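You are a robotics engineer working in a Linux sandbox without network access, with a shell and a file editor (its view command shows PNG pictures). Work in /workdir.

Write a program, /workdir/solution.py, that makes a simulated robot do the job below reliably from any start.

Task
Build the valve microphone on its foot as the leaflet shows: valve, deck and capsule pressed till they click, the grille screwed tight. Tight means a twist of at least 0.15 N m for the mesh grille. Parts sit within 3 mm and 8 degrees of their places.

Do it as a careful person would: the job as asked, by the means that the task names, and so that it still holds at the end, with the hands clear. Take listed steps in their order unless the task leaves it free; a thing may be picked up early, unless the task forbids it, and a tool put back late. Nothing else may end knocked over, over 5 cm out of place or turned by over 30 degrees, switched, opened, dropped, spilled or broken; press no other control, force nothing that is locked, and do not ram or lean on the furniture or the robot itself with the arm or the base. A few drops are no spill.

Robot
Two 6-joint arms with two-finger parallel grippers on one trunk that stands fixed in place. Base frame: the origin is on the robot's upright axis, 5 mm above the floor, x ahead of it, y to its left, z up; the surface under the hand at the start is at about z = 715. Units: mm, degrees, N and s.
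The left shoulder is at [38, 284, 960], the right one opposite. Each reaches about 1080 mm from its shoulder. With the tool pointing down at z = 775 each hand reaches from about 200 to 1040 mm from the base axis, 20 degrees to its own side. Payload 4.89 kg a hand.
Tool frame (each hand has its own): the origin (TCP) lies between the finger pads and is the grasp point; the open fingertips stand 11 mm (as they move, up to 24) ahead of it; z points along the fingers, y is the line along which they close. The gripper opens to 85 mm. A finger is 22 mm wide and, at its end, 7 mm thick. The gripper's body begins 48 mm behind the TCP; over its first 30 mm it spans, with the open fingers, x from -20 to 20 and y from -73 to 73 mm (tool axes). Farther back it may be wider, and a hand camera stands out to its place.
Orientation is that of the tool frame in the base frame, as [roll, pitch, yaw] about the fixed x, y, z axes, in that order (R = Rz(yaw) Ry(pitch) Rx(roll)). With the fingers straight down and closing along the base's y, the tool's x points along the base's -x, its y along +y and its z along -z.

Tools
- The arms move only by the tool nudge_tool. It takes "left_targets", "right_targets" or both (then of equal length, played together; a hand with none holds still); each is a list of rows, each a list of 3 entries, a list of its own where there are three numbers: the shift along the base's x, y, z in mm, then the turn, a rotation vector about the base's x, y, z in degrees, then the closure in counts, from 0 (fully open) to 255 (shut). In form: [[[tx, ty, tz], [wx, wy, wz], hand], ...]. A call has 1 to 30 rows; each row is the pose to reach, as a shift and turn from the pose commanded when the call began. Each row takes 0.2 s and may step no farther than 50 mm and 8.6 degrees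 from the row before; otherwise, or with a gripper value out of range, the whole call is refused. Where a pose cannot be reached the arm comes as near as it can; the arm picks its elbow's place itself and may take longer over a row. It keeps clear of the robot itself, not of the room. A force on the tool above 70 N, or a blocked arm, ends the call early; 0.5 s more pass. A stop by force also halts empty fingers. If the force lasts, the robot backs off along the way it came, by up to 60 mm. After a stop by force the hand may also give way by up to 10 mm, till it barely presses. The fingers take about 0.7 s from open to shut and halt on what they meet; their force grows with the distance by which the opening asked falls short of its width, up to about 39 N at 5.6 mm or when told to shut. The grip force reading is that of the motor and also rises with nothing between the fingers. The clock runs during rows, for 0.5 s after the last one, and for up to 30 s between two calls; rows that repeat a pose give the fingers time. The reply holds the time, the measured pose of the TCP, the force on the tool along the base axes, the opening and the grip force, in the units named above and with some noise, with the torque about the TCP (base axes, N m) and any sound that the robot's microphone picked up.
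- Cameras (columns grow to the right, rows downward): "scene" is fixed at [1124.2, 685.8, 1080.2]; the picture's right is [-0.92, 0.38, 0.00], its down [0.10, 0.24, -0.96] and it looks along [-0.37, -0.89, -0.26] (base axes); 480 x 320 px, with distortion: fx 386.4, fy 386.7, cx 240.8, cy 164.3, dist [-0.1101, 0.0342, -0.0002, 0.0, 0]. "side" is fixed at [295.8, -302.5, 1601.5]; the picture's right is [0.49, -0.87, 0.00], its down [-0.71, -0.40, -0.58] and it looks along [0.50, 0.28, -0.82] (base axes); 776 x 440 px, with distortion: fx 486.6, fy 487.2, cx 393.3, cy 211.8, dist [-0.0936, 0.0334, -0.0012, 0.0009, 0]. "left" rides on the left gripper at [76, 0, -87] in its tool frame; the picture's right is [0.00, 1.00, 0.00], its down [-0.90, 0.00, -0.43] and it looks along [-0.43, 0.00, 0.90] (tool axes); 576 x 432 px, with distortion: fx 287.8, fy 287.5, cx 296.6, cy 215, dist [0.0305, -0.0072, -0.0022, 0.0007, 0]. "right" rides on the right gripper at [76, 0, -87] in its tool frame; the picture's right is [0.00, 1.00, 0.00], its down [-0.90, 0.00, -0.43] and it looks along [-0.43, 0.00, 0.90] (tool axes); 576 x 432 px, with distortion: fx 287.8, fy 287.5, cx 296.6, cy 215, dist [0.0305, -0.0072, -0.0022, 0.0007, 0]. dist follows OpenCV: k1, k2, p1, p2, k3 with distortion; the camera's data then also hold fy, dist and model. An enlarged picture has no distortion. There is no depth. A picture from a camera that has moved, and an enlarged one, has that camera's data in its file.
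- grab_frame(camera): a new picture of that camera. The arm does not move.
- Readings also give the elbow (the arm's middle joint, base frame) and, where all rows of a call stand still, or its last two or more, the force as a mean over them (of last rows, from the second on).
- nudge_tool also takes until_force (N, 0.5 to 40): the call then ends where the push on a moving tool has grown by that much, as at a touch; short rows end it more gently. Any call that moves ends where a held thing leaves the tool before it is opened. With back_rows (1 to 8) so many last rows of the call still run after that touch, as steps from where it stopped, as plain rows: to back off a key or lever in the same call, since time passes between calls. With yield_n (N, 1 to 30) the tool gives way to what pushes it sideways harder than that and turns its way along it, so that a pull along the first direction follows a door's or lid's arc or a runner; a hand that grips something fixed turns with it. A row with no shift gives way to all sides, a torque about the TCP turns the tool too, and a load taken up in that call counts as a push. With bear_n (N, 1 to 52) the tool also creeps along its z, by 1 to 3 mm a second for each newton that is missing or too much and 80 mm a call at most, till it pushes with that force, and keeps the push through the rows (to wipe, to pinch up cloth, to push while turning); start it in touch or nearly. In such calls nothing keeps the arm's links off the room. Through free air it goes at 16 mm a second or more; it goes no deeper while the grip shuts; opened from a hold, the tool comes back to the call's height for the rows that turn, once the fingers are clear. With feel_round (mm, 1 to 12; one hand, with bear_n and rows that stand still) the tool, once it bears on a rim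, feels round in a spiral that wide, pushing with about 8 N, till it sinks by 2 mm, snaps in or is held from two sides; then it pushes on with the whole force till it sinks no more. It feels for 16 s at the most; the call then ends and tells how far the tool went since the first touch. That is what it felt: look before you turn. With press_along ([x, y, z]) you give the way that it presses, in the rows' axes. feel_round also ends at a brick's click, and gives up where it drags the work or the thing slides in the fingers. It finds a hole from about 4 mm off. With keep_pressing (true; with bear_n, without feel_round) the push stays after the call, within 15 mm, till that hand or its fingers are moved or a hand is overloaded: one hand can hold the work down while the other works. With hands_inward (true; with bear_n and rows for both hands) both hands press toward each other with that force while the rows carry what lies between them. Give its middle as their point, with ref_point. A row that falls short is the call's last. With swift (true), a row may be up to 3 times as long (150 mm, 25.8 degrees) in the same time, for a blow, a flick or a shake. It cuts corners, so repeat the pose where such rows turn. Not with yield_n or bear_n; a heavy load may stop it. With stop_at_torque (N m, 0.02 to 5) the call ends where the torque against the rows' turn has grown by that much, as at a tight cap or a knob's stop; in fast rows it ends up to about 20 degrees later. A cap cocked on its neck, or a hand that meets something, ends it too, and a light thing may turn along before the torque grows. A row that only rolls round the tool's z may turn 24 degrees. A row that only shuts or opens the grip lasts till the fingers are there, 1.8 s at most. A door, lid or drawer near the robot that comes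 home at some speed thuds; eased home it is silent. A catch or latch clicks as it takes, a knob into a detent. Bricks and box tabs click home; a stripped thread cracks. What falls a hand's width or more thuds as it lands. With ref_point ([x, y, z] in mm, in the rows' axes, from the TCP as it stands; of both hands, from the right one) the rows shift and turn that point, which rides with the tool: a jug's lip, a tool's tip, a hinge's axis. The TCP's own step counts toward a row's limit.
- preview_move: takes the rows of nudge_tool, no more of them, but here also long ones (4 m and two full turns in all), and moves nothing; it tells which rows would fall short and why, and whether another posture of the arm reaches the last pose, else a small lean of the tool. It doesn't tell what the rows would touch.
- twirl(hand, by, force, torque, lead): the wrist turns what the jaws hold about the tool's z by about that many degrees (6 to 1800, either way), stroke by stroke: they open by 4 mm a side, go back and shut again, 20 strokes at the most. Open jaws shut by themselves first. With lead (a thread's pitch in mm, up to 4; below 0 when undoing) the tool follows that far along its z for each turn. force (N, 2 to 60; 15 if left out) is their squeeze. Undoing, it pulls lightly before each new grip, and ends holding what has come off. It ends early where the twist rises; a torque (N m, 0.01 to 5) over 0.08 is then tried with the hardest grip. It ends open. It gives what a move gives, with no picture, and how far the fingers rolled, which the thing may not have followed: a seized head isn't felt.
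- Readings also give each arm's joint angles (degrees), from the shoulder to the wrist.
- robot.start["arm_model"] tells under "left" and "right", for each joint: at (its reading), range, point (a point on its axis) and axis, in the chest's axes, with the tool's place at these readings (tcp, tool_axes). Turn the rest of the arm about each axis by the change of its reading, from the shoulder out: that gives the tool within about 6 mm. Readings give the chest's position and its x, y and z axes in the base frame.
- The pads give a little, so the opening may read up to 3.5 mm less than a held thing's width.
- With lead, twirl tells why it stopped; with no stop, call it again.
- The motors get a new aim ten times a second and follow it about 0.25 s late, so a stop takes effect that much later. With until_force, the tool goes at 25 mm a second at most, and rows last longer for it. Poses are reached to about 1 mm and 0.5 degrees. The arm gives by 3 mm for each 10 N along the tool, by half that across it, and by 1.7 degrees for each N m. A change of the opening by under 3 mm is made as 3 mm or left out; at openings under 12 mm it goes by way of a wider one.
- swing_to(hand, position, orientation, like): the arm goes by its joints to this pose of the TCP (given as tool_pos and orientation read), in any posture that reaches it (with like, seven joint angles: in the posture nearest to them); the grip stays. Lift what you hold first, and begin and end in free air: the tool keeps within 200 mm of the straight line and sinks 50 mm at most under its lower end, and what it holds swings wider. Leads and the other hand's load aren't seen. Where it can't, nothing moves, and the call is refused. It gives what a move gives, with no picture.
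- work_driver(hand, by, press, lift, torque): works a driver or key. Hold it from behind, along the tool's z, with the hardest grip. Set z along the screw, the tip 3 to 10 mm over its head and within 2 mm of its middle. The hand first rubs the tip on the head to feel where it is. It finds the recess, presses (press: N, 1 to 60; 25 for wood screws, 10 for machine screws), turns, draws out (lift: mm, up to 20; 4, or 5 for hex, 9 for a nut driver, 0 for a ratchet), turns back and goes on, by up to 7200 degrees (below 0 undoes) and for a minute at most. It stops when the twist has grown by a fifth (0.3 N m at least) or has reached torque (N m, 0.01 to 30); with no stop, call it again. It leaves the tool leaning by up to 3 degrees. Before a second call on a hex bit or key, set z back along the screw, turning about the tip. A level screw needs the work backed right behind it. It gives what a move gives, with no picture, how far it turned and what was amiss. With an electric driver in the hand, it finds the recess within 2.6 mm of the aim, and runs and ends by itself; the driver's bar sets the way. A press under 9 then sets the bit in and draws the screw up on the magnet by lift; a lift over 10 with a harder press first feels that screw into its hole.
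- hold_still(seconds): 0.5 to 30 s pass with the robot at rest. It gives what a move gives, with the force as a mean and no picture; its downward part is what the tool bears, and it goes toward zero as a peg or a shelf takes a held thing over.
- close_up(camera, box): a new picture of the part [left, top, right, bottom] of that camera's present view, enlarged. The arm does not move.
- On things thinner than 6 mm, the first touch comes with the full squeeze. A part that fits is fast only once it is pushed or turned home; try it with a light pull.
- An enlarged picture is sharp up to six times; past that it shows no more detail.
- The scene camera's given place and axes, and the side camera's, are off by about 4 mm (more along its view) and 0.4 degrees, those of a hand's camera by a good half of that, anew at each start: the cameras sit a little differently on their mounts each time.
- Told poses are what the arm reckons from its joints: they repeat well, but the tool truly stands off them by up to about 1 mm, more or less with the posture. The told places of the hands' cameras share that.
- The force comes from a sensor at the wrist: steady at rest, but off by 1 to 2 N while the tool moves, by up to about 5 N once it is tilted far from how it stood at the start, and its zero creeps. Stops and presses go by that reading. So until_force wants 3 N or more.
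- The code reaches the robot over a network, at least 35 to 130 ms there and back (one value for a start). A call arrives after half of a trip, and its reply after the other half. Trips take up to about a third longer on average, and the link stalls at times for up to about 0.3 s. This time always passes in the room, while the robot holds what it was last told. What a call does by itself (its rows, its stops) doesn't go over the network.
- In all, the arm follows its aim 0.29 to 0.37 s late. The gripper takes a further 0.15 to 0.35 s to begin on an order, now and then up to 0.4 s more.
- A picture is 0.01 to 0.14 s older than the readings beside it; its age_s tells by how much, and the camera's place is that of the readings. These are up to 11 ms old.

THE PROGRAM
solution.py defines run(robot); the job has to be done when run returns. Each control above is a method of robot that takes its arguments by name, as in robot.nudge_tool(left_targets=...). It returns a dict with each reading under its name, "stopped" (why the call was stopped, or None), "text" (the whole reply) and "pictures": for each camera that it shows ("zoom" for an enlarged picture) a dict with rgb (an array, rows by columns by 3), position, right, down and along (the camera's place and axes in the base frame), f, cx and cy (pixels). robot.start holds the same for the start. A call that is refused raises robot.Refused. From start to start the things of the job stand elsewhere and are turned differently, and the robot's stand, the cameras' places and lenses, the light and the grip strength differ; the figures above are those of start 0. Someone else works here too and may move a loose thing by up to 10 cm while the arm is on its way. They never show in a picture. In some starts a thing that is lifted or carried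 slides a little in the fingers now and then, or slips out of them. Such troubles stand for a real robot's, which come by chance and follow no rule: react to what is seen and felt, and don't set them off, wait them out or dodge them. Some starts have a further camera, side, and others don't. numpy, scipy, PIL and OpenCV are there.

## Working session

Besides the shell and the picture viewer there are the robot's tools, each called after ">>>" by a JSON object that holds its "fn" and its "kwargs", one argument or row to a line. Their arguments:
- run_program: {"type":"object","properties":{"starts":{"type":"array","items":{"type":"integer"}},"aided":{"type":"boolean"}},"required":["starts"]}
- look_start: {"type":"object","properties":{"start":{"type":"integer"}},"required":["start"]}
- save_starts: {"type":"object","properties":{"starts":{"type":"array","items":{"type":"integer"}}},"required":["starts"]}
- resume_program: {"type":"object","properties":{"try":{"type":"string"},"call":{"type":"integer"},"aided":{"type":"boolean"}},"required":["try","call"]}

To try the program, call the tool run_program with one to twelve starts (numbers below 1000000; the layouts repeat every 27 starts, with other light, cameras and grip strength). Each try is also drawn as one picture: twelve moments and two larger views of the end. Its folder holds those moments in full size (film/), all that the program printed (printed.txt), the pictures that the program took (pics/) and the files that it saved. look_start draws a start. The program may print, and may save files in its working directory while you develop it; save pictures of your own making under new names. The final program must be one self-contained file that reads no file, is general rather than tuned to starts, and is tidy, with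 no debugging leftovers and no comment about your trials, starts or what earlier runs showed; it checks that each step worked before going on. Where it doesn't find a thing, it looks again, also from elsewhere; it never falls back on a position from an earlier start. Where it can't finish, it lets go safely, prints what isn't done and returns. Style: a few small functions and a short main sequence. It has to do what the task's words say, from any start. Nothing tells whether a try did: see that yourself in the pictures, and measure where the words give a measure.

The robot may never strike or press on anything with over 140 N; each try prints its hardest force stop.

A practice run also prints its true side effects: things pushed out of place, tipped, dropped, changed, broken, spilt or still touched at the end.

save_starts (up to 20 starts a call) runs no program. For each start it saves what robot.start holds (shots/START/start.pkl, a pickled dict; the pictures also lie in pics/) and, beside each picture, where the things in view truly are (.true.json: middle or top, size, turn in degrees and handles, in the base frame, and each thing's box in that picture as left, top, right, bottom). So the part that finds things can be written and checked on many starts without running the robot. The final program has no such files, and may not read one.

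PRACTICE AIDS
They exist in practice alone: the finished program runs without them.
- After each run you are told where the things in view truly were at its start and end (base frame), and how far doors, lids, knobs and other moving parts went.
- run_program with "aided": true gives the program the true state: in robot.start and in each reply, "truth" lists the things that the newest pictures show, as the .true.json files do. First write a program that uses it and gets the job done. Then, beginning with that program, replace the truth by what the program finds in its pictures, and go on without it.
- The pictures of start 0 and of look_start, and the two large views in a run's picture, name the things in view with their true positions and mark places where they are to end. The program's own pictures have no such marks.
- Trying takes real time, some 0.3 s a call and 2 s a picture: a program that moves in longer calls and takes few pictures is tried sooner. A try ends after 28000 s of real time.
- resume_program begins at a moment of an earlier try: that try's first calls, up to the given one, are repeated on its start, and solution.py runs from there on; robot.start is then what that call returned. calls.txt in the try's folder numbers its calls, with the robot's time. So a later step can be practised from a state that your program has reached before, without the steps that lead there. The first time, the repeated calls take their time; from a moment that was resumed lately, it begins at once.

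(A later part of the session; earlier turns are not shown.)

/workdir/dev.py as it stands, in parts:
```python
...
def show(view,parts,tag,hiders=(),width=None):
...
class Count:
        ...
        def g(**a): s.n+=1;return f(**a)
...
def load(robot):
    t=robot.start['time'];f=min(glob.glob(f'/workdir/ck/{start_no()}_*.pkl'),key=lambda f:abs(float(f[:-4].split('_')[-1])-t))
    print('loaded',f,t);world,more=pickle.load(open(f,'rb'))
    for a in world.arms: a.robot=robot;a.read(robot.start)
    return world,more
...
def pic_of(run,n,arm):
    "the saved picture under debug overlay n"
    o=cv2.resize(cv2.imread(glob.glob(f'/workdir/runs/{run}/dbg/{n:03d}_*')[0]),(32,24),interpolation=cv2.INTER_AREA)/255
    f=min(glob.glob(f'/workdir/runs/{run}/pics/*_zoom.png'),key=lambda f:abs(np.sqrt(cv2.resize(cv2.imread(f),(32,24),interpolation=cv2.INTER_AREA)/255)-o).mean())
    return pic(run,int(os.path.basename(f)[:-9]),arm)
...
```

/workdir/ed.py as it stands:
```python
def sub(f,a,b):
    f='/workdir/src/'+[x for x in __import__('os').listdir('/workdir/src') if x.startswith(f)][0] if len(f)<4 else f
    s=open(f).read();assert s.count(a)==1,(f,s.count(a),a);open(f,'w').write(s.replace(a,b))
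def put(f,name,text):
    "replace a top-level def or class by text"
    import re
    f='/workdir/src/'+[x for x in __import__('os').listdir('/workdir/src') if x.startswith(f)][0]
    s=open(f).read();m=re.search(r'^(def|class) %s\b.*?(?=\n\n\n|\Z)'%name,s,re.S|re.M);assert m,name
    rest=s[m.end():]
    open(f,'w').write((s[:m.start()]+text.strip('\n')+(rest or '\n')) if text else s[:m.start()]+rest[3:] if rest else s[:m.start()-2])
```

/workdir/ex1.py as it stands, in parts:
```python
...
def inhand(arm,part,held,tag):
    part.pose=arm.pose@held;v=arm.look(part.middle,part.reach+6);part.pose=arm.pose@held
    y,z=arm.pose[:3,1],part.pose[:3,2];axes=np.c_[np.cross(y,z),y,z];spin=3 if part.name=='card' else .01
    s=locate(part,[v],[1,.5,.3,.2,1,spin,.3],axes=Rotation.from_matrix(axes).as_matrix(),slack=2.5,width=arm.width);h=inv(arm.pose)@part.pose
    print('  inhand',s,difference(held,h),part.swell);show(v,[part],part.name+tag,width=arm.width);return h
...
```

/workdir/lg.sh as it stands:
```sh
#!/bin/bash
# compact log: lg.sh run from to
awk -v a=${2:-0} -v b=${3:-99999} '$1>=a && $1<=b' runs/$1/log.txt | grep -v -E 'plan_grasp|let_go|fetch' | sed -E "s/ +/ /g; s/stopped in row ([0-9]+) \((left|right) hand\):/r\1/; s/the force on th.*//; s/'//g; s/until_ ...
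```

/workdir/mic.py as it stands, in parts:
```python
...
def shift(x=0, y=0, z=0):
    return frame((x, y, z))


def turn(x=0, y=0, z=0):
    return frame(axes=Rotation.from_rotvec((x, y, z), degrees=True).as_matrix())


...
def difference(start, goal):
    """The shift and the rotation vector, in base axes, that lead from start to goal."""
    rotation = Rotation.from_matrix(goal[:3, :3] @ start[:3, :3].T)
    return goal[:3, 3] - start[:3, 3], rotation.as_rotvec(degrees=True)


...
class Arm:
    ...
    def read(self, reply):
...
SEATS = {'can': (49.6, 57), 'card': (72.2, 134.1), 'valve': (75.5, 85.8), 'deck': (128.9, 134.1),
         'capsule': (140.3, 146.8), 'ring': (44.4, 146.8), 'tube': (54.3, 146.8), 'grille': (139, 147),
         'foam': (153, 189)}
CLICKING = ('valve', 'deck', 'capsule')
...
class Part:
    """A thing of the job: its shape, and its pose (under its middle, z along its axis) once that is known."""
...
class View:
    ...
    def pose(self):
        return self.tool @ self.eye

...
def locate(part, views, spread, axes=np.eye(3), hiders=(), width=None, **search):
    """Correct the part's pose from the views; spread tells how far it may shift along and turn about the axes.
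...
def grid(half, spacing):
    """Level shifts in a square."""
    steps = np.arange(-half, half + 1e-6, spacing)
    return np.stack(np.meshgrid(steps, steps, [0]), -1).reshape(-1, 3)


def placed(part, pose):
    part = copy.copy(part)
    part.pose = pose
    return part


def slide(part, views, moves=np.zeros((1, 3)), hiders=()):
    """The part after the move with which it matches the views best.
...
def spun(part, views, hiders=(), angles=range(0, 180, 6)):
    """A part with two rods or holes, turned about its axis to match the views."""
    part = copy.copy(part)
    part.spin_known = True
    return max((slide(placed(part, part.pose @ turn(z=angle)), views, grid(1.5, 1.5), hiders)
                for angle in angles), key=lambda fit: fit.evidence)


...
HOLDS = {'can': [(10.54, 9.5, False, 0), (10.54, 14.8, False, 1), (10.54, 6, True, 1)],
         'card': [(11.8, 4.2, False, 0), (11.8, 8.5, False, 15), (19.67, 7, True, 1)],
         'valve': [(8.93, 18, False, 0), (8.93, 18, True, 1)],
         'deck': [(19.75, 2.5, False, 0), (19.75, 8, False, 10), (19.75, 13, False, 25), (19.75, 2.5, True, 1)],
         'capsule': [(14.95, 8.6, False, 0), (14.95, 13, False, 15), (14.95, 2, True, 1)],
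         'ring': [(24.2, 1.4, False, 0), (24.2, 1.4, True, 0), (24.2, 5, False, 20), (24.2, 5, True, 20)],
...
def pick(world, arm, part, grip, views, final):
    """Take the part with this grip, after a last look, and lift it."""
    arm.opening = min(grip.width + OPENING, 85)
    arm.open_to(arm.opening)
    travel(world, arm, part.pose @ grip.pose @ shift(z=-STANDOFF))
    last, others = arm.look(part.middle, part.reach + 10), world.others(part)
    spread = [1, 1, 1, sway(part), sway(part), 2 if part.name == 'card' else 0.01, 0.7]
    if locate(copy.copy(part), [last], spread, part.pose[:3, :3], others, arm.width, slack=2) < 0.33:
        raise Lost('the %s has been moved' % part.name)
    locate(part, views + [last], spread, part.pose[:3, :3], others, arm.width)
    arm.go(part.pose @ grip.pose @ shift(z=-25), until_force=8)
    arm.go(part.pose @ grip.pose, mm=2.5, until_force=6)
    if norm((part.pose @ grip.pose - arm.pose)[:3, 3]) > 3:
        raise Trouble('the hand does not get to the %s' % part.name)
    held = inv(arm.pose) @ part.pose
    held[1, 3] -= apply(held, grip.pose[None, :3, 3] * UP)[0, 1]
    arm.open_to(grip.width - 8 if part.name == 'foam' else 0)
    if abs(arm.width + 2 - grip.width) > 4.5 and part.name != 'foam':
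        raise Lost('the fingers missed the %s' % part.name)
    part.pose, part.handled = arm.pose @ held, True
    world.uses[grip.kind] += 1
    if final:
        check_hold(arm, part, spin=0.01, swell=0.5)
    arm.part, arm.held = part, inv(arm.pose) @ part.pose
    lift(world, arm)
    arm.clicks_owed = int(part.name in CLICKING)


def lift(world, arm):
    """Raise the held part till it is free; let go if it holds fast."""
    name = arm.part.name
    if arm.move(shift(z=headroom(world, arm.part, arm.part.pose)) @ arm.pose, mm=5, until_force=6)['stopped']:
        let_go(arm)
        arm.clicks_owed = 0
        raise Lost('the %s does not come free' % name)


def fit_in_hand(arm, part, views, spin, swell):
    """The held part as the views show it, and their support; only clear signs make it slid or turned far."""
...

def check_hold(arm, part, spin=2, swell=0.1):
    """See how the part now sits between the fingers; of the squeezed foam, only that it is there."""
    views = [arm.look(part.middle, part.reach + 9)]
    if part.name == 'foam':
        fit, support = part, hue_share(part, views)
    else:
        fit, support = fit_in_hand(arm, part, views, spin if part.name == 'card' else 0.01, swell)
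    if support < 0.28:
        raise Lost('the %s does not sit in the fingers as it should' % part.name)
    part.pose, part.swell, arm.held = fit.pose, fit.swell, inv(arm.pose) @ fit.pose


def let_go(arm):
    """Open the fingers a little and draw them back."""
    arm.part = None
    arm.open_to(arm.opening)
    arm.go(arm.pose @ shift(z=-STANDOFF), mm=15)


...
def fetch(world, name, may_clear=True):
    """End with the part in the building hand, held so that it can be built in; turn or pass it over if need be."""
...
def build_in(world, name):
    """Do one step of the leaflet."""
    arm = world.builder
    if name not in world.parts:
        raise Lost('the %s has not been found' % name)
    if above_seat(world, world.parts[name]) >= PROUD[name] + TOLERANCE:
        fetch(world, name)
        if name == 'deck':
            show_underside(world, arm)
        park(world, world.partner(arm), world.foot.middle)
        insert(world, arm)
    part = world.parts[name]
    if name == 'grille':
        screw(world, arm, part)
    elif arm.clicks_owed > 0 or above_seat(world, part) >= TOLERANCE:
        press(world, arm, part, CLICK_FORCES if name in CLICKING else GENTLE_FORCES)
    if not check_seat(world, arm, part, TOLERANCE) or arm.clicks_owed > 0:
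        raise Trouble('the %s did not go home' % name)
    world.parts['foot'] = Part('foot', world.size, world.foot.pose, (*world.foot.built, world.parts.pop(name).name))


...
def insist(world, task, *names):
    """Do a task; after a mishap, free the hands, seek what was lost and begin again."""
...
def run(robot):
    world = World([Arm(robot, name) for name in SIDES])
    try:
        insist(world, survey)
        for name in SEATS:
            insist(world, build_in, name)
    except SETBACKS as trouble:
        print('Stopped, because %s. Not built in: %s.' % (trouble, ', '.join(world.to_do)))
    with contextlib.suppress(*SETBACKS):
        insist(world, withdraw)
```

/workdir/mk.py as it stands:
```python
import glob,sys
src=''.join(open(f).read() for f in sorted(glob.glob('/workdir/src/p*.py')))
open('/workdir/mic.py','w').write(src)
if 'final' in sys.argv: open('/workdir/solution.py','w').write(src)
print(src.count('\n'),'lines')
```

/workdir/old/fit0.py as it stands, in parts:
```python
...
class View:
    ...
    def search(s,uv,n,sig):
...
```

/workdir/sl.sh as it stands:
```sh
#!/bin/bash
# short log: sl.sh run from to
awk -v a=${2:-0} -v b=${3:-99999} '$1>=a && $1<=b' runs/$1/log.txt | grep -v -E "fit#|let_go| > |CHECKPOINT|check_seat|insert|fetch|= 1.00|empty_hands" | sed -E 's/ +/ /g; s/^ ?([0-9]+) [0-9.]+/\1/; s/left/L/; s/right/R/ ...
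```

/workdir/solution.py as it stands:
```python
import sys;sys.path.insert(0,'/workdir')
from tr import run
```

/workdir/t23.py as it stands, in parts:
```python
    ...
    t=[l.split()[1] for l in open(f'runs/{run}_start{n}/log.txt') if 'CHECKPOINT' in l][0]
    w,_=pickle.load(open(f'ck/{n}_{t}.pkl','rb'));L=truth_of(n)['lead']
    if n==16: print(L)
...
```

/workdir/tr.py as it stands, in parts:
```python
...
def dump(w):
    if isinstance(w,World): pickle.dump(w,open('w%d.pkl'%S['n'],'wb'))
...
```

```bash
cd /workdir; cat > t42.py <<'E'
import glob,re,numpy as np
for f in sorted(glob.glob('runs/0[89]*_start*/log.txt')):
    L=[l for l in open(f) if 'fit_in_hand' in l and 'fit#' in l]
    R=[]
    for l in L:
        m=re.search(r'^\s*(\d+).*fit#(\d+) fit_in_hand (\w+) 1 ([\d.]+) \[(.*?)\] \[(.*?)\]',l)
        if m: R.append((int(m[1]),int(m[2]),m[3],float(m[4]),np.array(m[5].split(),float),np.array(m[6].split(),float)))
    i=0
    while i+1<len(R):
        a,b=R[i],R[i+1]
        if a[0]!=b[0]: i+=1;continue
        i+=2
        if b[3]>a[3]+.06 or max(a[3],b[3])<.5 or np.linalg.norm(a[4])>2: print(f[5:-8],a[0],a[1],a[2],a[3],a[4].round(1),b[3],b[4].round(1),b[5].round(1))
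E
python3 t42.py
```

```text
083_start46 221 54 valve 0.47 [ 0.2  0.  -0.3] 0.47 [ 0.3 -0.1 -0.3] [ 0.3 -0.1  0. ]
083_start55 254 71 deck 0.73 [ 0.7 -0.4  2.7] 0.73 [ 0.1 -0.4  3. ] [-0.2  0.1  0. ]
083_start57 336 113 ring 0.34 [-0.4  0.4  0.2] 0.34 [-1.4  0.6  0.5] [0.1 0.  0. ]
083_start60 412 169 grille 0.47 [-0.9 -0.2 -0. ] 0.46 [-1.  -0.2 -0.4] [-0.1  1.9  0. ]
084_start56 290 84 deck 0.81 [-0.5  0.  -2.4] 0.81 [-0.4  0.  -2.6] [-0.3 -0.6 -0. ]
084_start56 418 160 grille 0.44 [0.7 0.  2.9] 0.7 [ 0.2 -0.   5.4] [-0.2  0.2 -0. ]
084_start59 219 52 valve 0.55 [ 0.5  0.1 -0.5] 0.66 [ 0.6  0.2 -0.7] [1.2 0.2 0. ]
084_start60 416 171 grille 0.47 [-1.3 -0.2  0.1] 0.47 [-1.2 -0.2 -0.3] [-0.   2.5  0. ]
084_start61 169 14 can 0.83 [-0.1  0.  -2.8] 0.84 [ 0.  0. -3.] [ 0.2 -0.4 -0. ]
084_start63 263 75 deck 0.86 [-2.   0.  -0.1] 0.86 [-2.  0. -0.] [ 0.2 -0.1  0. ]
084_start67 371 88 deck 0.67 [ 2.2 -0.1 -0.9] 0.68 [ 2.6 -0.1 -1. ] [-0.2  0.   0. ]
084_start70 208 54 valve 0.59 [-0.6 -0.2  0.4] 0.69 [-0.4  0.   0.1] [-1.4  0.   0. ]
084_start70 252 77 deck 0.79 [-2.2 -0.  -0.3] 0.79 [-2.2 -0.  -0.2] [-0.1  0.  -0. ]
091_start83 509 165 grille 0.27 [-0.7  0.1 -0.8] 0.35 [-5.2  0.  -6.7] [ 0.1  3.6 -0. ]
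091_start89 409 158 grille 0.7 [-2.7  0.   0.3] 0.7 [-2.8  0.   0.4] [ 0.5 -1.2  0. ]
091_start97 524 132 tube 0.64 [ 0.3 -0.4 -0.2] 0.84 [ 1.3 -0.5 -0.8] [ 0.3  1.2 -0. ]
092_start85 316 108 capsule 0.72 [-0.   0.1 -2.7] 0.72 [ 0.1  0.1 -2.9] [ 0.1 -0.2  0. ]
092_start88 265 23 can 0.84 [-0.2 -0.  -2.1] 0.84 [-0.2 -0.  -2.2] [-0.2  0.2  0. ]
092_start94 278 77 deck 0.82 [ 2.4  0.1 -0.4] 0.84 [ 2.9  0.  -0.4] [ 0.1  2.4 -0. ]
092_start94 502 197 grille 0.53 [-0.2 -0.   4.2] 0.39 [-4.4 -1.4 -0.5] [-0.4  0.3  0. ]
092_start95 167 21 can 0.3 [-1.   0.1 -0.1] 0.77 [ 0.1  0.1 -4.6] [-0.1 -1.1 -0. ]
098_start20 495 157 tube 0.34 [-0.   0.2  1.8] 0.37 [-0.2  0.   3. ] [ 0.2 -1.3  0. ]
098_start20 498 160 tube 0.37 [-0.3 -0.1  1.2] 0.82 [-0.7 -0.1 -5.3] [ 0.2 -2.1  0. ]
098_start25 207 37 card 0.75 [-1.   0.   1.8] 0.74 [-1.1  0.   2. ] [ 0.1 -2.2  0. ]
098_start25 430 114 deck 0.86 [-0.8 -0.1 -2.5] 0.86 [-0.8 -0.1 -2.5] [-0.1 -3.9 -0. ]
098_start49 411 167 grille 0.25 [ 1.9 -0.8 -0.5] 0.33 [-4.5 -1.7 -3. ] [0.4 2.7 0. ]
098_start52 429 118 deck 0.86 [-0.8  0.   2.7] 0.85 [-0.9 -0.   2.9] [-0.1 -1.5 -0. ]
098_start52 584 199 grille 0.49 [ 0.4  0.1 -0.5] 0.49 [ 0.8  0.1 -0.5] [-0.5  1.   0. ]
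099_start48 300 92 capsule 0.19 [-0.3  0.2 -0.6] 0.22 [ 1.8  0.2 -1.9] [ 0.1  1.4 -0. ]
099_start75 328 98 capsule 0.18 [ 0.4  0.3 -0.2] 0.19 [ 0.3  0.4 -0.1] [-0.   2.6  0. ]
099_start75 525 170 grille 0.32 [0.3 0.1 1.7] 0.33 [-4.4 -1.4 -4. ] [-1.1  3.   0. ]
099_start75 528 173 grille 0.41 [-0.3 -0.   0.7] 0.36 [-0.4  0.2  0.9] [-0.6 -0.6  0. ]
099_start80 495 160 grille 0.49 [-0.  -0.4  0.3] 0.49 [-0.2 -0.4  0.4] [-0.1 -0.2  0. ]
```

```bash
cd /workdir; cat > t43.py <<'E'
"collect in-hand cases: (arm, part as at pick, later views)"
from dev import *
import sys
def ckworld(run):
    n=int(run.split('start')[1]);L=open(f'runs/{run}/log.txt').read()
    ts=re.findall(r'([\d.]+)\s+CHECKPOINT',L)
    for t in ts[::-1]:
        if os.path.exists(f'ck/{n}_{t}.pkl'): return pickle.load(open(f'ck/{n}_{t}.pkl','rb'))[0]
out=[]
for run,name in [('099_start75','grille'),('098_start49','grille'),('091_start83','grille'),('092_start94','grille'),('098_start20','tube'),('084_start56','grille'),('092_start95','can'),('098_start52','grille'),('099_start80','grille'),('098_start25','deck'),('098_start25','card'),('092_start85','capsule'),('084_start70','valve'),('083_start57','ring')]:
    try:
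        w=ckworld(run);arm=w.builder;L=open(f'runs/{run}/log.txt').read().split('\n')
        k=[i for i,l in enumerate(L) if re.search(r'pick \w+ %s grip.* 1.00'%name,l)][0]
        tilt=int(re.search(r'tilt (-?\d+)',L[k])[1])
        ns=[]
        for l in L[k+1:]:
            if ' pick ' in l and 'grip' in l: break
            m=re.search(r'^\s*(\d+).*fit#(\d+) fit_in_hand',l)
            if m and (not ns or ns[-1][0]!=m[1]): ns.append((m[1],int(m[2])))
        views=[pic_of(run,n,arm) for _,n in ns]
        part=Part(name,w.size);v=views[0];arm.pose=v.tool;arm.part=None;arm.width=2*HOLDS[name][0][0]*w.size-2
        moves=grid(40,1)@arm.pose[:3,[0,2,1]].T
        fit=max([slide(placed(part,arm.pose@turn(y=180+s*tilt)@shift(z=-part.height/2-15)),[v],moves) for s in (1,-1)],key=lambda f:f.evidence)
        s=locate(fit,[v],[2,1,2,.3,2,.01,.3],arm.pose[:3,:3],width=arm.width,reaches=(1.3,.8,.5,.3,.2))
        print(run,name,tilt,len(views),round(s,2),(inv(arm.pose)@fit.pose)[:3,3])
        out.append((run,copy.copy(arm),fit,inv(arm.pose)@fit.pose,views))
    except Exception as e: print(run,'ERR',repr(e))
pickle.dump(out,open('data/inhand.pkl','wb'))
E
python3 t43.py
```

```text
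099_start75 grille 0 3 0.69 [ 0.23 -0.2  35.93]
098_start49 grille 0 2 0.71 [ 0.02  0.03 34.81]
091_start83 grille 0 2 0.63 [-0.19  0.06 35.91]
092_start94 grille 0 3 0.62 [-0.76  0.02 35.93]
098_start20 tube 36 3 0.75 [37.61 -0.07 60.38]
084_start56 grille 0 3 0.69 [-0.2   0.   35.15]
092_start95 can 45 3 0.78 [11.15  0.11 36.4 ]
098_start52 grille 42 3 0.49 [19.51 -0.25 31.23]
099_start80 grille 0 1 0.73 [ 0.4   0.12 35.48]
098_start25 deck 15 1 0.94 [ 6.    0.05 26.24]
098_start25 card 15 3 0.77 [ 5.65 -0.02 30.42]
092_start85 capsule 8 3 0.84 [ 4.39  0.24 32.93]
084_start70 valve 0 3 0.85 [-0.13 -0.45 42.91]
083_start57 ring -137 3 0 [-53.7    0.   -54.69]
```

```bash
cd /workdir; cat > t44.py <<'E'
from dev import *
import time,shutil
shutil.rmtree('dbg',True)
def slipped(arm, part, views):
    moves = grid(21, 1.4) @ arm.pose[:3, [0, 2, 1]].T
    poses = [arm.pose @ turn(y=angle) @ inv(arm.pose) @ part.pose for angle in range(-24, 25, 4)]
    return sorted((slide(placed(part, pose), views, moves) for pose in poses), key=lambda fit: -fit.evidence)
for run,arm,part,held,views in pickle.load(open('data/inhand.pkl','rb'))[:-1]:
    for v in views:
        arm.pose=v.tool;part.pose=arm.pose@held
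        f,s=fit_in_hand(arm,part,[v],.01,.1)
        t=time.time();g=slipped(arm,part,[v])[0];t=time.time()-t
        across,axis=arm.pose[:3,1],part.pose[:3,2];axes=Rotation.from_matrix(np.c_[np.cross(across, axis), across, axis]).as_matrix()
        r=locate(g,[v],[2,.5,2,.3,4,.01,.1],axes,width=arm.width,reaches=(2,1.3,.8,.5,.3,.2))
        print(run,part.name,'%.2f'%s,((f.middle-part.middle)@axes).round(1),'| %.2f'%r,((g.middle-part.middle)@axes).round(1),(difference(part.pose,g.pose)[1]@axes).round(1),'%.2fs'%t)
        show(v,[g],f'{run} {r:.2f}',width=arm.width)
E
python3 t44.py; python3 mont.py a 4 380 dbg/001* dbg/002* dbg/003* dbg/004* dbg/005* dbg/006* dbg/007* dbg/012*; cat mont.py | head -20
```

```text
099_start75 grille 0.69 [-0. -0.  0.] | 0.69 [-0. -0.  0.] [-0.1  0.   0. ] 0.04s
099_start75 grille 0.35 [0.2 0.1 1.8] | 0.74 [ 0.1 -0.  -7.9] [-0.   0.1 -0. ] 0.04s
099_start75 grille 0.35 [0.6 0.1 0.8] | 0.74 [ 0.1 -0.  -7.9] [-0.1  0.1  0. ] 0.04s
098_start49 grille 0.71 [ 0.  0. -0.] | 0.71 [ 0.  0. -0.] [ 0.  0. -0.] 0.04s
098_start49 grille 0.25 [ 1.9 -0.9 -0. ] | 0.75 [  0.1  -0.  -17.7] [-0.3 -0.   0. ] 0.04s
091_start83 grille 0.63 [-0.  0.  0.] | 0.63 [-0.  0.  0.] [ 0. -0.  0.] 0.03s
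091_start83 grille 0.29 [-0.7  0.1 -0.8] | 0.74 [  0.1   0.1 -11.8] [ 0.7 -0.1  0. ] 0.04s
092_start94 grille 0.61 [-0.  0.  0.] | 0.61 [-0.  0.  0.] [ 0. -0.  0.] 0.04s
092_start94 grille 0.77 [ 0.  0. -0.] | 0.76 [-0.  0. -0.] [0.  0.2 0. ] 0.04s
092_start94 grille 0.62 [-0.3  0.   4.3] | 0.72 [0.  0.  4.3] [-0.1  0.2  0. ] 0.04s
098_start20 tube 0.74 [-0.  0.  0.] | 0.74 [-0.  0.  0.] [-0.  0.  0.] 0.04s
098_start20 tube 0.37 [ 0.1 -0.1  2.9] | 0.83 [-0.7  0.1 -3.4] [ 0.1 -2.6 -0. ] 0.04s
098_start20 tube 0.83 [-0.7  0.1 -3.4] | 0.84 [-0.7  0.1 -3.4] [ 0.1 -2.6 -0. ] 0.04s
084_start56 grille 0.69 [ 0.  0. -0.] | 0.69 [ 0.  0. -0.] [ 0. -0.  0.] 0.04s
084_start56 grille 0.72 [ 0.2 -0.   5.4] | 0.71 [ 0.2 -0.   5.4] [-0.2  0.2 -0. ] 0.05s
084_start56 grille 0.72 [0.2 0.  5.4] | 0.72 [0.2 0.  5.4] [-0.1  0.2 -0. ] 0.04s
092_start95 can 0.77 [ 0. -0. -0.] | 0.79 [ 0.  0. -0.] [ 0.1 -0.   0. ] 0.03s
092_start95 can 0.86 [ 0.2 -0.1 -4.7] | 0.86 [-0.  -0.1 -4.6] [-0.2 -1.1 -0. ] 0.03s
092_start95 can 0.72 [-0.  -0.1 -4.7] | 0.72 [-0.  -0.1 -4.7] [-0.2 -1.  -0. ] 0.04s
098_start52 grille 0.48 [ 0.  0. -0.] | 0.49 [0. 0. 0.] [-0.1  0.   0. ] 0.04s
098_start52 grille 0.58 [0.2 0.1 0.1] | 0.59 [0.2 0.1 0.1] [ 0.1 -0.5  0. ] 0.04s
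098_start52 grille 0.58 [0.2 0.  0.1] | 0.57 [0.2 0.  0.1] [ 0.1 -0.4  0. ] 0.04s
099_start80 grille 0.73 [ 0.  0. -0.] | 0.73 [ 0.  0. -0.] [ 0.1  0.  -0. ] 0.04s
098_start25 deck 0.94 [ 0.  0. -0.] | 0.94 [ 0.  0. -0.] [ 0. -0. -0.] 0.04s
098_start25 card 0.77 [-0.  0.  0.] | 0.77 [-0.  0.  0.] [ 0.  0. -0.] 0.04s
098_start25 card 0.79 [-1.   0.   1.9] | 0.79 [-1.1  0.   2. ] [ 0.2 -2.1 -0. ] 0.04s
098_start25 card 0.79 [-1.   0.   1.9] | 0.80 [-1.1  0.   2. ] [ 0.1 -2.1 -0. ] 0.04s
092_start85 capsule 0.82 [ 0.  0. -0.] | 0.83 [ 0.  0. -0.] [ 0.2  0.  -0. ] 0.04s
092_start85 capsule 0.78 [-0.2  0.  -2.5] | 0.76 [ 0.1 -0.  -2.8] [-0.5 -0.2 -0. ] 0.04s
092_start85 capsule 0.78 [-0.2  0.  -2.5] | 0.76 [ 0.1 -0.  -2.8] [-0.5 -0.2 -0. ] 0.04s
084_start70 valve 0.85 [ 0. -0. -0.] | 0.85 [-0.  0.  0.] [-0.1 -0.   0. ] 0.03s
084_start70 valve 0.88 [-0.1 -0.   0.2] | 0.89 [-0.1 -0.   0.3] [ 0.1 -0.3 -0. ] 0.03s
084_start70 valve 0.81 [-0.  0.  0.] | 0.78 [-0.1  0.   0.2] [ 1.1 -0.2 -0. ] 0.03s
import sys,cv2,numpy as np
def mont(files,out,cols=3,w=None,label=True):
    ims=[cv2.imread(f) if isinstance(f,str) else f for f in files]
    if w: ims=[cv2.resize(i,(w,int(i.shape[0]*w/i.shape[1])),interpolation=cv2.INTER_AREA if w<i.shape[1] else cv2.INTER_CUBIC) for i in ims]
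    H=max(i.shape[0] for i in ims);W=max(i.shape[1] for i in ims)
    rows=(len(ims)+cols-1)//cols
    M=np.zeros((rows*H,cols*W,3),np.uint8)
    for k,i in enumerate(ims):
        r,c=divmod(k,cols);M[r*H:r*H+i.shape[0],c*W:c*W+i.shape[1]]=i
        if label and isinstance(files[k],str):
            t='/'.join(files[k].split('/')[-3:]).replace('pics/','').replace('.png','')
            cv2.putText(M,t,(c*W+3,r*H+14),0,0.45,(0,255,0),1)
    cv2.imwrite(out,M)
if __name__=='__main__':
    mont(sys.argv[4:],sys.argv[1],int(sys.argv[2]),int(sys.argv[3]) or None)Traceback (most recent call last):
  File "/workdir/mont.py", line 15, in <module>
    mont(sys.argv[4:],sys.argv[1],int(sys.argv[2]),int(sys.argv[3]) or None)
    ~~~~^^^^^^^^^^^^^^^^^^^^^^^^^^^^^^^^^^^^^^^^^^^^^^^^^^^^^^^^^^^^^^^^^^^^
  File "/workdir/mont.py", line 13, in mont
    cv2.imwrite(out,M)
    ~~~~~~~~~~~^^^^^^^
cv2.error: OpenCV(4.12.0) /io/opencv/modules/imgcodecs/src/loadsave.cpp:1051: error: (-2:Unspecified error) could not find a writer for the specified extension in function 'imwrite_'
```

```bash
cd /workdir; grep -n "def slipped" src/p9_job.py; cat > e9.py <<'E'
from ed import *
sub('p9','''    lift(world, arm)
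    arm.clicks_owed = int(part.name in CLICKING)
''','''    lift(world, arm)
''')
sub('p9','''        let_go(arm)
        arm.clicks_owed = 0
''','''        let_go(arm)
''')
sub('p9','''        for name in SEATS:
            insist(world, build_in, name)
''','''        for name in SEATS:
            world.builder.clicks_owed = int(name in CLICKING)
            insist(world, build_in, name)
''')
put('p9','fit_in_hand','''
def slipped(arm, part, views):
    """The best match of the held part, if it has slid or swung between the pads."""
    moves = grid(21, 1.4) @ arm.pose[:3, [0, 2, 1]].T
    poses = [arm.pose @ turn(y=angle) @ inv(arm.pose) @ part.pose for angle in range(-24, 25, 4)]
    return max((slide(placed(part, pose), views, moves) for pose in poses), key=lambda fit: fit.evidence)


def fit_in_hand(arm, part, views, spin, swell):
    """The held part as the views show it, and their support; only clear signs make it slid or turned far."""
    across, axis, fit = arm.pose[:3, 1], part.pose[:3, 2], copy.copy(part)
    axes = Rotation.from_matrix(np.c_[np.cross(across, axis), across, axis]).as_matrix()
    spread = [0.6, 0.5, 0.6, 0.1, 1, spin, swell]
    support = locate(fit, views, spread, axes, width=arm.width, slack=1.5)
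    slid = slipped(arm, part, views)
    rival = locate(slid, views, [2, 0.5, 2, 0.3, 4, spin, swell], axes, width=arm.width,
                   reaches=(2, 1.3, 0.8, 0.5, 0.3, 0.2))
    if rival > support + 0.06 + 0.015 * norm(difference(fit.pose, slid.pose)[1]) + 0.01 * norm(fit.middle - slid.middle):
        fit, support = slid, rival
    if spin > 1:
        turned = spun(fit, views, angles=range(-36, 37, 2))
        if turned.evidence > slide(fit, views).evidence + 8:
            return turned, locate(turned, views, spread, axes, width=arm.width)
    return fit, support
''')
E
python3 e9.py; python3 mk.py; awk 'length>120' mic.py; W=150 ./lg.sh 099_start75 312 345 | head -30; W=150 ./lg.sh 099_start48 285 303 | head -30
```

```text
1893 lines
    if rival > support + 0.06 + 0.015 * norm(difference(fit.pose, slid.pose)[1]) + 0.01 * norm(fit.middle - slid.middle):
 313 476.7 check_seat left deck 2.50
 314 476.7 fit#88 check_seat deck 1 0.91 [-0.07 0.37 0.35] [-0.02 0.01 0.] sw -0.18
 315 477.9 CHECKPOINT capsule MB 255 real 555
 315 477.9 ===== capsule
 315 477.9 examine left capsule
 321 490.5 fit#90 fit_nearby capsule 2 0.73 [-0.04 -0.07 1.24] [0.62 0.52 0.] sw -0.80
 321 490.5 fit#92 fit_nearby capsule 2 0.38 [1.84 2.41 -7.27] [-1.54 4.4 0.] sw -2.28
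 321 490.5 fit#94 examine capsule 2 0.69 [0.11 -0.12 0.03] [0. 0. 0.] sw -0.65
 321 490.5 pick left capsule grip(tilt 15 cost 16) 1.00
 324 496.4 fit#95 pick capsule 1 0.66 [0.29 -0.04 0.11] [0. -0. -0.] sw -0.52
 324 496.4 fit#97 pick capsule 3 0.66 [0.15 -0.01 0.06] [-0. -0. -0.] sw -0.78
 328 502.8 fit#98 fit_in_hand capsule 1 0.18 [0.45 0.29 -0.22] [0. 1.79 0.] sw -1.22
 328 502.8 fit#99 fit_in_hand capsule 1 0.19 [0.32 0.38 -0.13] [-0.02 2.56 0.] sw -0.80
 328 502.8 !! Lost the capsule does not sit in the fingers as it should 
 328 502.8 empty_hands
 332 508.2 find_parts
 285 410.1 check_seat left deck 2.50
 286 410.1 fit#82 check_seat deck 1 0.93 [-0.01 0.17 0.19] [0.04 -0.03 -0.] sw 0.21
 287 411.3 CHECKPOINT capsule MB 257 real 489
 287 411.3 ===== capsule
 287 411.3 examine left capsule
 293 423.7 fit#84 fit_nearby capsule 2 0.83 [-0.64 0.44 0.88] [-0.4 -1.7 -0.] sw 0.03
 293 423.7 fit#86 fit_nearby capsule 2 0.36 [-0.9 2.4 -6.49] [1.17 -2.52 -0.] sw -1.45
 293 423.7 fit#88 examine capsule 2 0.84 [-0.01 0.01 -0.] [-0. -0. 0.] sw 0.01
 293 423.7 pick left capsule grip(tilt 15 cost 16) 1.00
 296 429.0 fit#89 pick capsule 1 0.64 [-0.04 -0.06 -0.26] [0. 0. 0.] sw -0.17
 296 429.0 fit#91 pick capsule 3 0.77 [-0.02 -0.01 -0.13] [0. 0. 0.] sw -0.22
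 300 434.8 fit#92 fit_in_hand capsule 1 0.19 [-0.34 0.22 -0.6] [0.01 -0.35 0.] sw -0.37
 300 434.8 fit#93 fit_in_hand capsule 1 0.22 [1.75 0.21 -1.92] [0.1 1.44 -0.] sw -0.35
 300 434.8 !! Lost the capsule does not sit in the fingers as it should 
 300 434.8 empty_hands
```

```bash
cd /workdir; cat > e9.py <<'E'
from ed import *
sub('p9','''            world.builder.clicks_owed = int(name in CLICKING)
''','')
sub('p9','''        fetch(world, name)
        if name == 'deck':
''','''        fetch(world, name)
        arm.clicks_owed = max(arm.clicks_owed, int(name in CLICKING))
        if name == 'deck':
''')
sub('p9','''    if rival > support + 0.06 + 0.015 * norm(difference(fit.pose, slid.pose)[1]) + 0.01 * norm(fit.middle - slid.middle):
''','''    if rival > support + 0.06 + norm(difference(fit.pose, slid.pose), axis=1) @ (0.01, 0.015):
''')
E
python3 e9.py; python3 mk.py; d=runs/099_start75/dbg; e=runs/099_start48/dbg; python3 mont.py v/a.png 3 420 $d/094* $d/097* $d/098* $e/088* $e/091* $e/092*; ./sl.sh 099_start75 315 470
```

```text
1893 lines
315 ===== capsule|315 examine L capsule|321 pick L capsule 15/16 f1|328 !! Lost the capsule does not sit in the fingers as it should |332 find_parts|406 ===== capsule|406 examine L capsule|412 pick L capsule -15/18 f1|421 lower L|433 press L capsule|451 ===== ring|451 examine L ring|456 pick L ring 137/20 f1|464 lower L
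```

View /workdir/v/a.png

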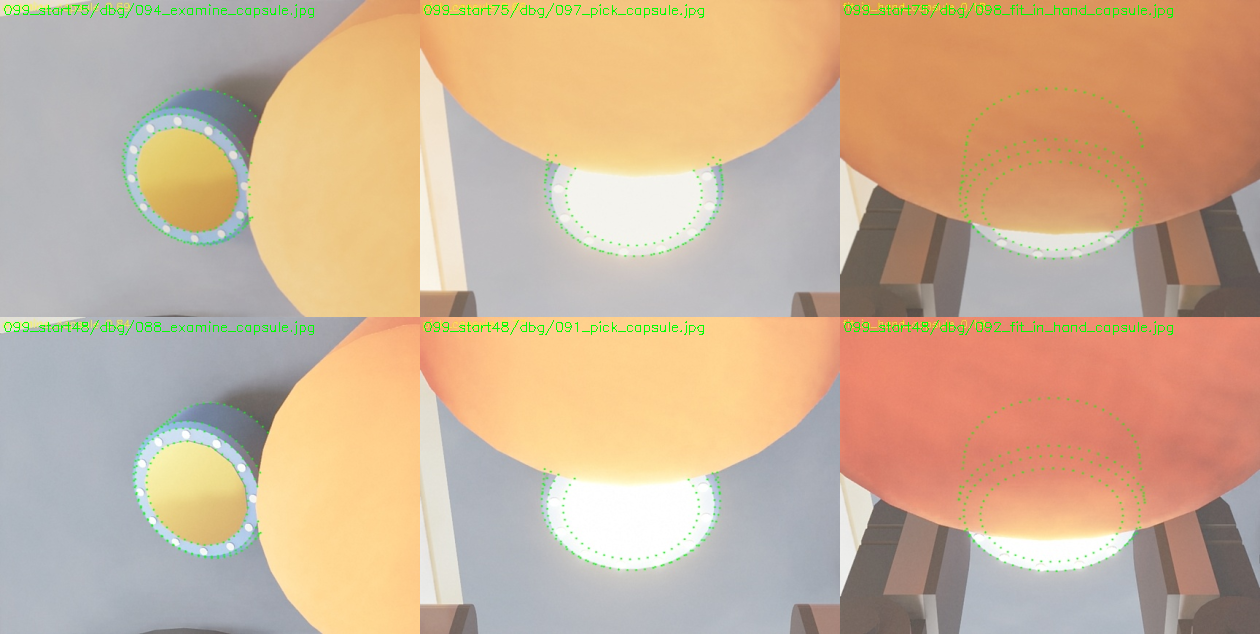

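```bash
cd /workdir; cat > e9.py <<'E'
from ed import *
sub('p9','def fit_in_hand(arm, part, views, spin, swell):','def fit_in_hand(arm, part, views, hiders, spin, swell):')
sub('p9','support = locate(fit, views, spread, axes, width=arm.width, slack=1.5)','support = locate(fit, views, spread, axes, hiders, arm.width, slack=1.5)')
sub('p9','def check_hold(arm, part, spin=2, swell=0.1):','def check_hold(arm, part, hiders=(), spin=2, swell=0.1):')
sub('p9',"fit_in_hand(arm, part, views, spin if","fit_in_hand(arm, part, views, hiders, spin if")
sub('p9',"check_hold(arm, part, spin=0.01, swell=0.5)","check_hold(arm, part, others, spin=0.01, swell=0.5)")
E
python3 e9.py; python3 mk.py; awk 'length>120' mic.py; sed -i 's/fit_in_hand(arm,part,\[v\],.01,.1)/fit_in_hand(arm,part,[v],(),.01,.1)/' t44.py; python3 t44.py | head -14 | cut -c1-100; grep -n "===== deck" runs/099_start79/log.txt;  ./sl.sh 099_start79 | cut -c1-900
```

```text
1893 lines
099_start75 grille 0.69 [-0. -0.  0.] | 0.69 [-0. -0.  0.] [-0.1  0.   0. ] 0.04s
099_start75 grille 0.74 [ 0.1 -0.  -7.9] | 0.74 [ 0.1 -0.  -7.9] [-0.   0.1 -0. ] 0.04s
099_start75 grille 0.74 [ 0.1 -0.  -7.9] | 0.74 [ 0.1 -0.  -7.9] [-0.1  0.1  0. ] 0.04s
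098_start49 grille 0.71 [ 0.  0. -0.] | 0.71 [ 0.  0. -0.] [ 0.  0. -0.] 0.04s
098_start49 grille 0.75 [  0.1  -0.  -17.7] | 0.75 [  0.1  -0.  -17.7] [-0.3 -0.   0. ] 0.04s
091_start83 grille 0.63 [-0.  0.  0.] | 0.63 [-0.  0.  0.] [ 0. -0.  0.] 0.03s
091_start83 grille 0.74 [  0.1   0.1 -11.8] | 0.74 [  0.1   0.1 -11.8] [ 0.7 -0.1  0. ] 0.03s
092_start94 grille 0.61 [-0.  0.  0.] | 0.61 [-0.  0.  0.] [ 0. -0.  0.] 0.04s
092_start94 grille 0.77 [ 0.  0. -0.] | 0.76 [-0.  0. -0.] [0.  0.2 0. ] 0.04s
092_start94 grille 0.72 [0.  0.  4.3] | 0.72 [0.  0.  4.3] [-0.1  0.2  0. ] 0.04s
098_start20 tube 0.74 [-0.  0.  0.] | 0.74 [-0.  0.  0.] [-0.  0.  0.] 0.03s
098_start20 tube 0.83 [-0.7  0.1 -3.4] | 0.83 [-0.7  0.1 -3.4] [ 0.1 -2.6 -0. ] 0.03s
098_start20 tube 0.84 [-0.7  0.1 -3.4] | 0.84 [-0.7  0.1 -3.4] [ 0.1 -2.6 -0. ] 0.03s
084_start56 grille 0.69 [ 0.  0. -0.] | 0.69 [ 0.  0. -0.] [ 0. -0.  0.] 0.04s
96: 244  365.6  ===== deck
117: 269  421.3  ===== deck
170: 417  638.9  ===== deck
6 map_bench|90 find_foot|100 find_parts|149 L 1.0018886529757505 {'foot': [863.0, -26.0, 793.0], 'ring': [659.0, -121.0, 727.0], '|150 ===== can|150 examine L can|156 pick L can -22/16 f1|164 lower L|177 way 1 ev 68|177 way -1 ev 57|178 way 1 ev 72|178 way -1 ev 60|179 ===== card|179 examine L card|185 pick L card 15/11 f1|194 lower L|208 ===== valve|208 examine L valve|214 pick L valve 22/13 f1|222 lower L|234 press L valve|244 ===== deck|244 examine L deck|249 pick L deck 15/10 f1|257 show_underside L|261 lower L|261 !! NoWay the deck cannot be put there with this grip |262 set_down L|269 ===== deck|270 examine L deck|275 pick L deck -15/10 f1|283 show_underside L|287 lower L|303 press L deck|329 seek_foot L|343 find_parts|417 ===== deck|417 press L deck|426 ===== capsule|426 examine L capsule|432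 pick L capsule 22/13 f1|440 lower L|452 press L capsule|463 ===== ring|464 examine L ring
```

```bash
cd /workdir; W=150 ./lg.sh 099_start79 283 330 | cut -c1-135; W=150 ./lg.sh 099_start79 417 426| cut -c1-135
```

```text
 283 445.6 show_underside left
 286 456.4 fit#86 show_underside deck 1 0.68 [-0.01 -0.91 -2.52] [0.33 -1.18 -0.] sw -0.48
 286 456.4 fit#87 keyed deck 1 0.85 [0.02 0.01 -0.1] [0.05 -0.16 0.86] sw -0.48
 287 461.5 insert left
 287 461.5 lower left
 290 466.7 fit#88 fit_in_hand deck 1 0.88 [-0.04 -0. -0.03] [-0.04 0.16 0.] sw -0.58
 290 466.7 fit#89 fit_in_hand deck 1 0.88 [-0.04 -0.01 -0.03] [-0.11 0.16 0.] sw -0.58
 291 466.7 fit#90 check_foot foot 1 0.83 [-0.26 -0.19 0.01] [0. 0. 0.04] sw 0.12
 293 468.2 fit#91 fit_in_hand deck 1 0.87 [0. -0.01 -0.] [-0.04 -0.01 0.] sw -0.58
 293 468.2 fit#92 fit_in_hand deck 1 0.87 [0. -0.01 -0.] [-0.11 -0.01 0.] sw -0.58
 294 468.2 fit#93 check_foot foot 1 0.84 [-0. 0.07 0.01] [0. 0. -0.02] sw 0.23
 296 471.5 > l {uf: 4} [862.3,-25.9,883.4] F [-0.7,-0.1,0.6] M [-0.06,-0.09,0.02] w 39.7 r5 
 302 480.7 check_seat left deck 5.00
 303 480.7 fit#94 check_seat deck 1 0.93 [-0.08 -0.35 -0.62] [-0.45 -0.07 -0.] sw -0.60
 303 480.7 press left deck
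 306 490.7 > l {uf: 4} [861.6,-25.5,898.4] F [-0.6,-0.1,0.4] M [0.01,-0.09,0.03] w 0.0 r12 the force on t
 307 493.4 > l {bear_n: 12} [861.9,-25.5,898.2] F [-1.6,0.0,12.7] M [0.03,-0.01,0.02] w 0.0 
 308 496.2 > l {bear_n: 20} [861.8,-25.4,898.2] F [-2.8,1.1,20.3] M [0.08,0.12,0.05] w 0.0 
 309 499.0 > l {bear_n: 28} [862.0,-25.7,897.9] F [-3.2,1.4,28.6] M [0.09,0.25,0.05] w 0.0 
 310 501.8 > l {bear_n: 36} [861.1,-25.1,896.7] F [-7.9,1.5,36.1] M [0.21,0.35,0.11] w 0.0 
 311 504.6 > l {bear_n: 44} [861.3,-25.1,896.6] F [-10.8,3.1,44.1] M [0.24,0.49,0.22] w 0.0 
 312 507.3 > l {bear_n: 52} [861.6,-25.0,896.2] F [-15.5,7.7,52.7] M [0.21,0.64,-0.04] w 0.0 
 313 510.1 > l {bear_n: 52} [862.4,-25.1,896.3] F [-13.6,6.9,52.3] M [0.19,0.6,0.01] w 0.0 
 314 512.9 > l {bear_n: 52} [862.7,-25.3,896.3] F [-12.6,6.4,52.1] M [0.17,0.54,0.0] w 0.0 
 315 515.7 > l {bear_n: 52} [862.7,-25.5,895.9] F [-10.8,6.9,52.2] M [0.2,0.43,-0.14] w 0.0 
 316 518.5 > l {bear_n: 52} [862.9,-25.2,895.9] F [-7.3,3.7,51.3] M [0.01,0.26,-0.05] w 0.0 
 317 521.2 > l {bear_n: 52} [862.9,-25.3,895.9] F [-4.2,4.0,52.4] M [-0.01,0.15,-0.02] w 0.0 
 318 524.0 > l {bear_n: 52} [862.7,-25.6,895.9] F [-0.5,5.9,51.9] M [0.05,0.03,-0.01] w 0.0 
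 319 526.8 > l {bear_n: 52} [863.1,-25.9,895.9] F [-2.6,4.8,52.2] M [0.06,0.13,-0.03] w 0.0 
 320 529.6 > l {bear_n: 52} [862.9,-25.7,895.9] F [0.0,1.7,51.9] M [-0.1,-0.02,-0.02] w 0.0 
 321 532.4 > l {bear_n: 52} [862.2,-25.5,895.9] F [6.1,0.9,52.9] M [-0.25,-0.2,-0.02] w 0.0 
 322 535.2 > l {bear_n: 5} [858.4,-24.6,895.7] F [2.5,0.3,5.1] M [-0.04,-0.07,0.04] w 0.0 
 324 538.5 check_seat left deck 2.50
 325 538.5 fit#95 check_seat deck 1 0.93 [1.35 -1.24 -3.03] [-0. -0.05 -0.] sw -0.86
 325 538.5 empty_hands
 329 543.9 seek_foot left
 417 638.9 = 1.00
 417 638.9 ===== deck
 417 638.9 press left deck
 420 681.3 > heard: snap l {uf: 4} [863.8,-27.3,897.4] F [1.1,-0.9,1.9] M [0.0,0.03,0.0] w 0.0 r13 the force on t
 421 684.1 > l {bear_n: 12} [863.8,-27.3,897.4] F [-0.6,0.0,11.6] M [0.08,0.14,-0.01] w 0.0 
 422 687.0 > l {bear_n: 5} [863.8,-27.3,897.4] F [0.6,-0.4,3.7] M [0.02,0.07,-0.02] w 0.0 
 424 690.4 check_seat left deck 2.50
 425 690.4 fit#100 check_seat deck 1 0.93 [0.44 0.08 0.69] [-0.23 0.31 -0.] sw 0.11
 426 691.6 CHECKPOINT capsule MB 285 real 821
 426 691.6 ===== capsule
 426 691.6 examine left capsule
```

```bash
cd /workdir; mkdir -p bak/c15; cp src/*.py bak/c15/
cat solution.py; df -h /workdir | tail -1
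```

```text
import sys;sys.path.insert(0,'/workdir')
from tr import run
/dev/vda        252G   34G   48G  42% /
```

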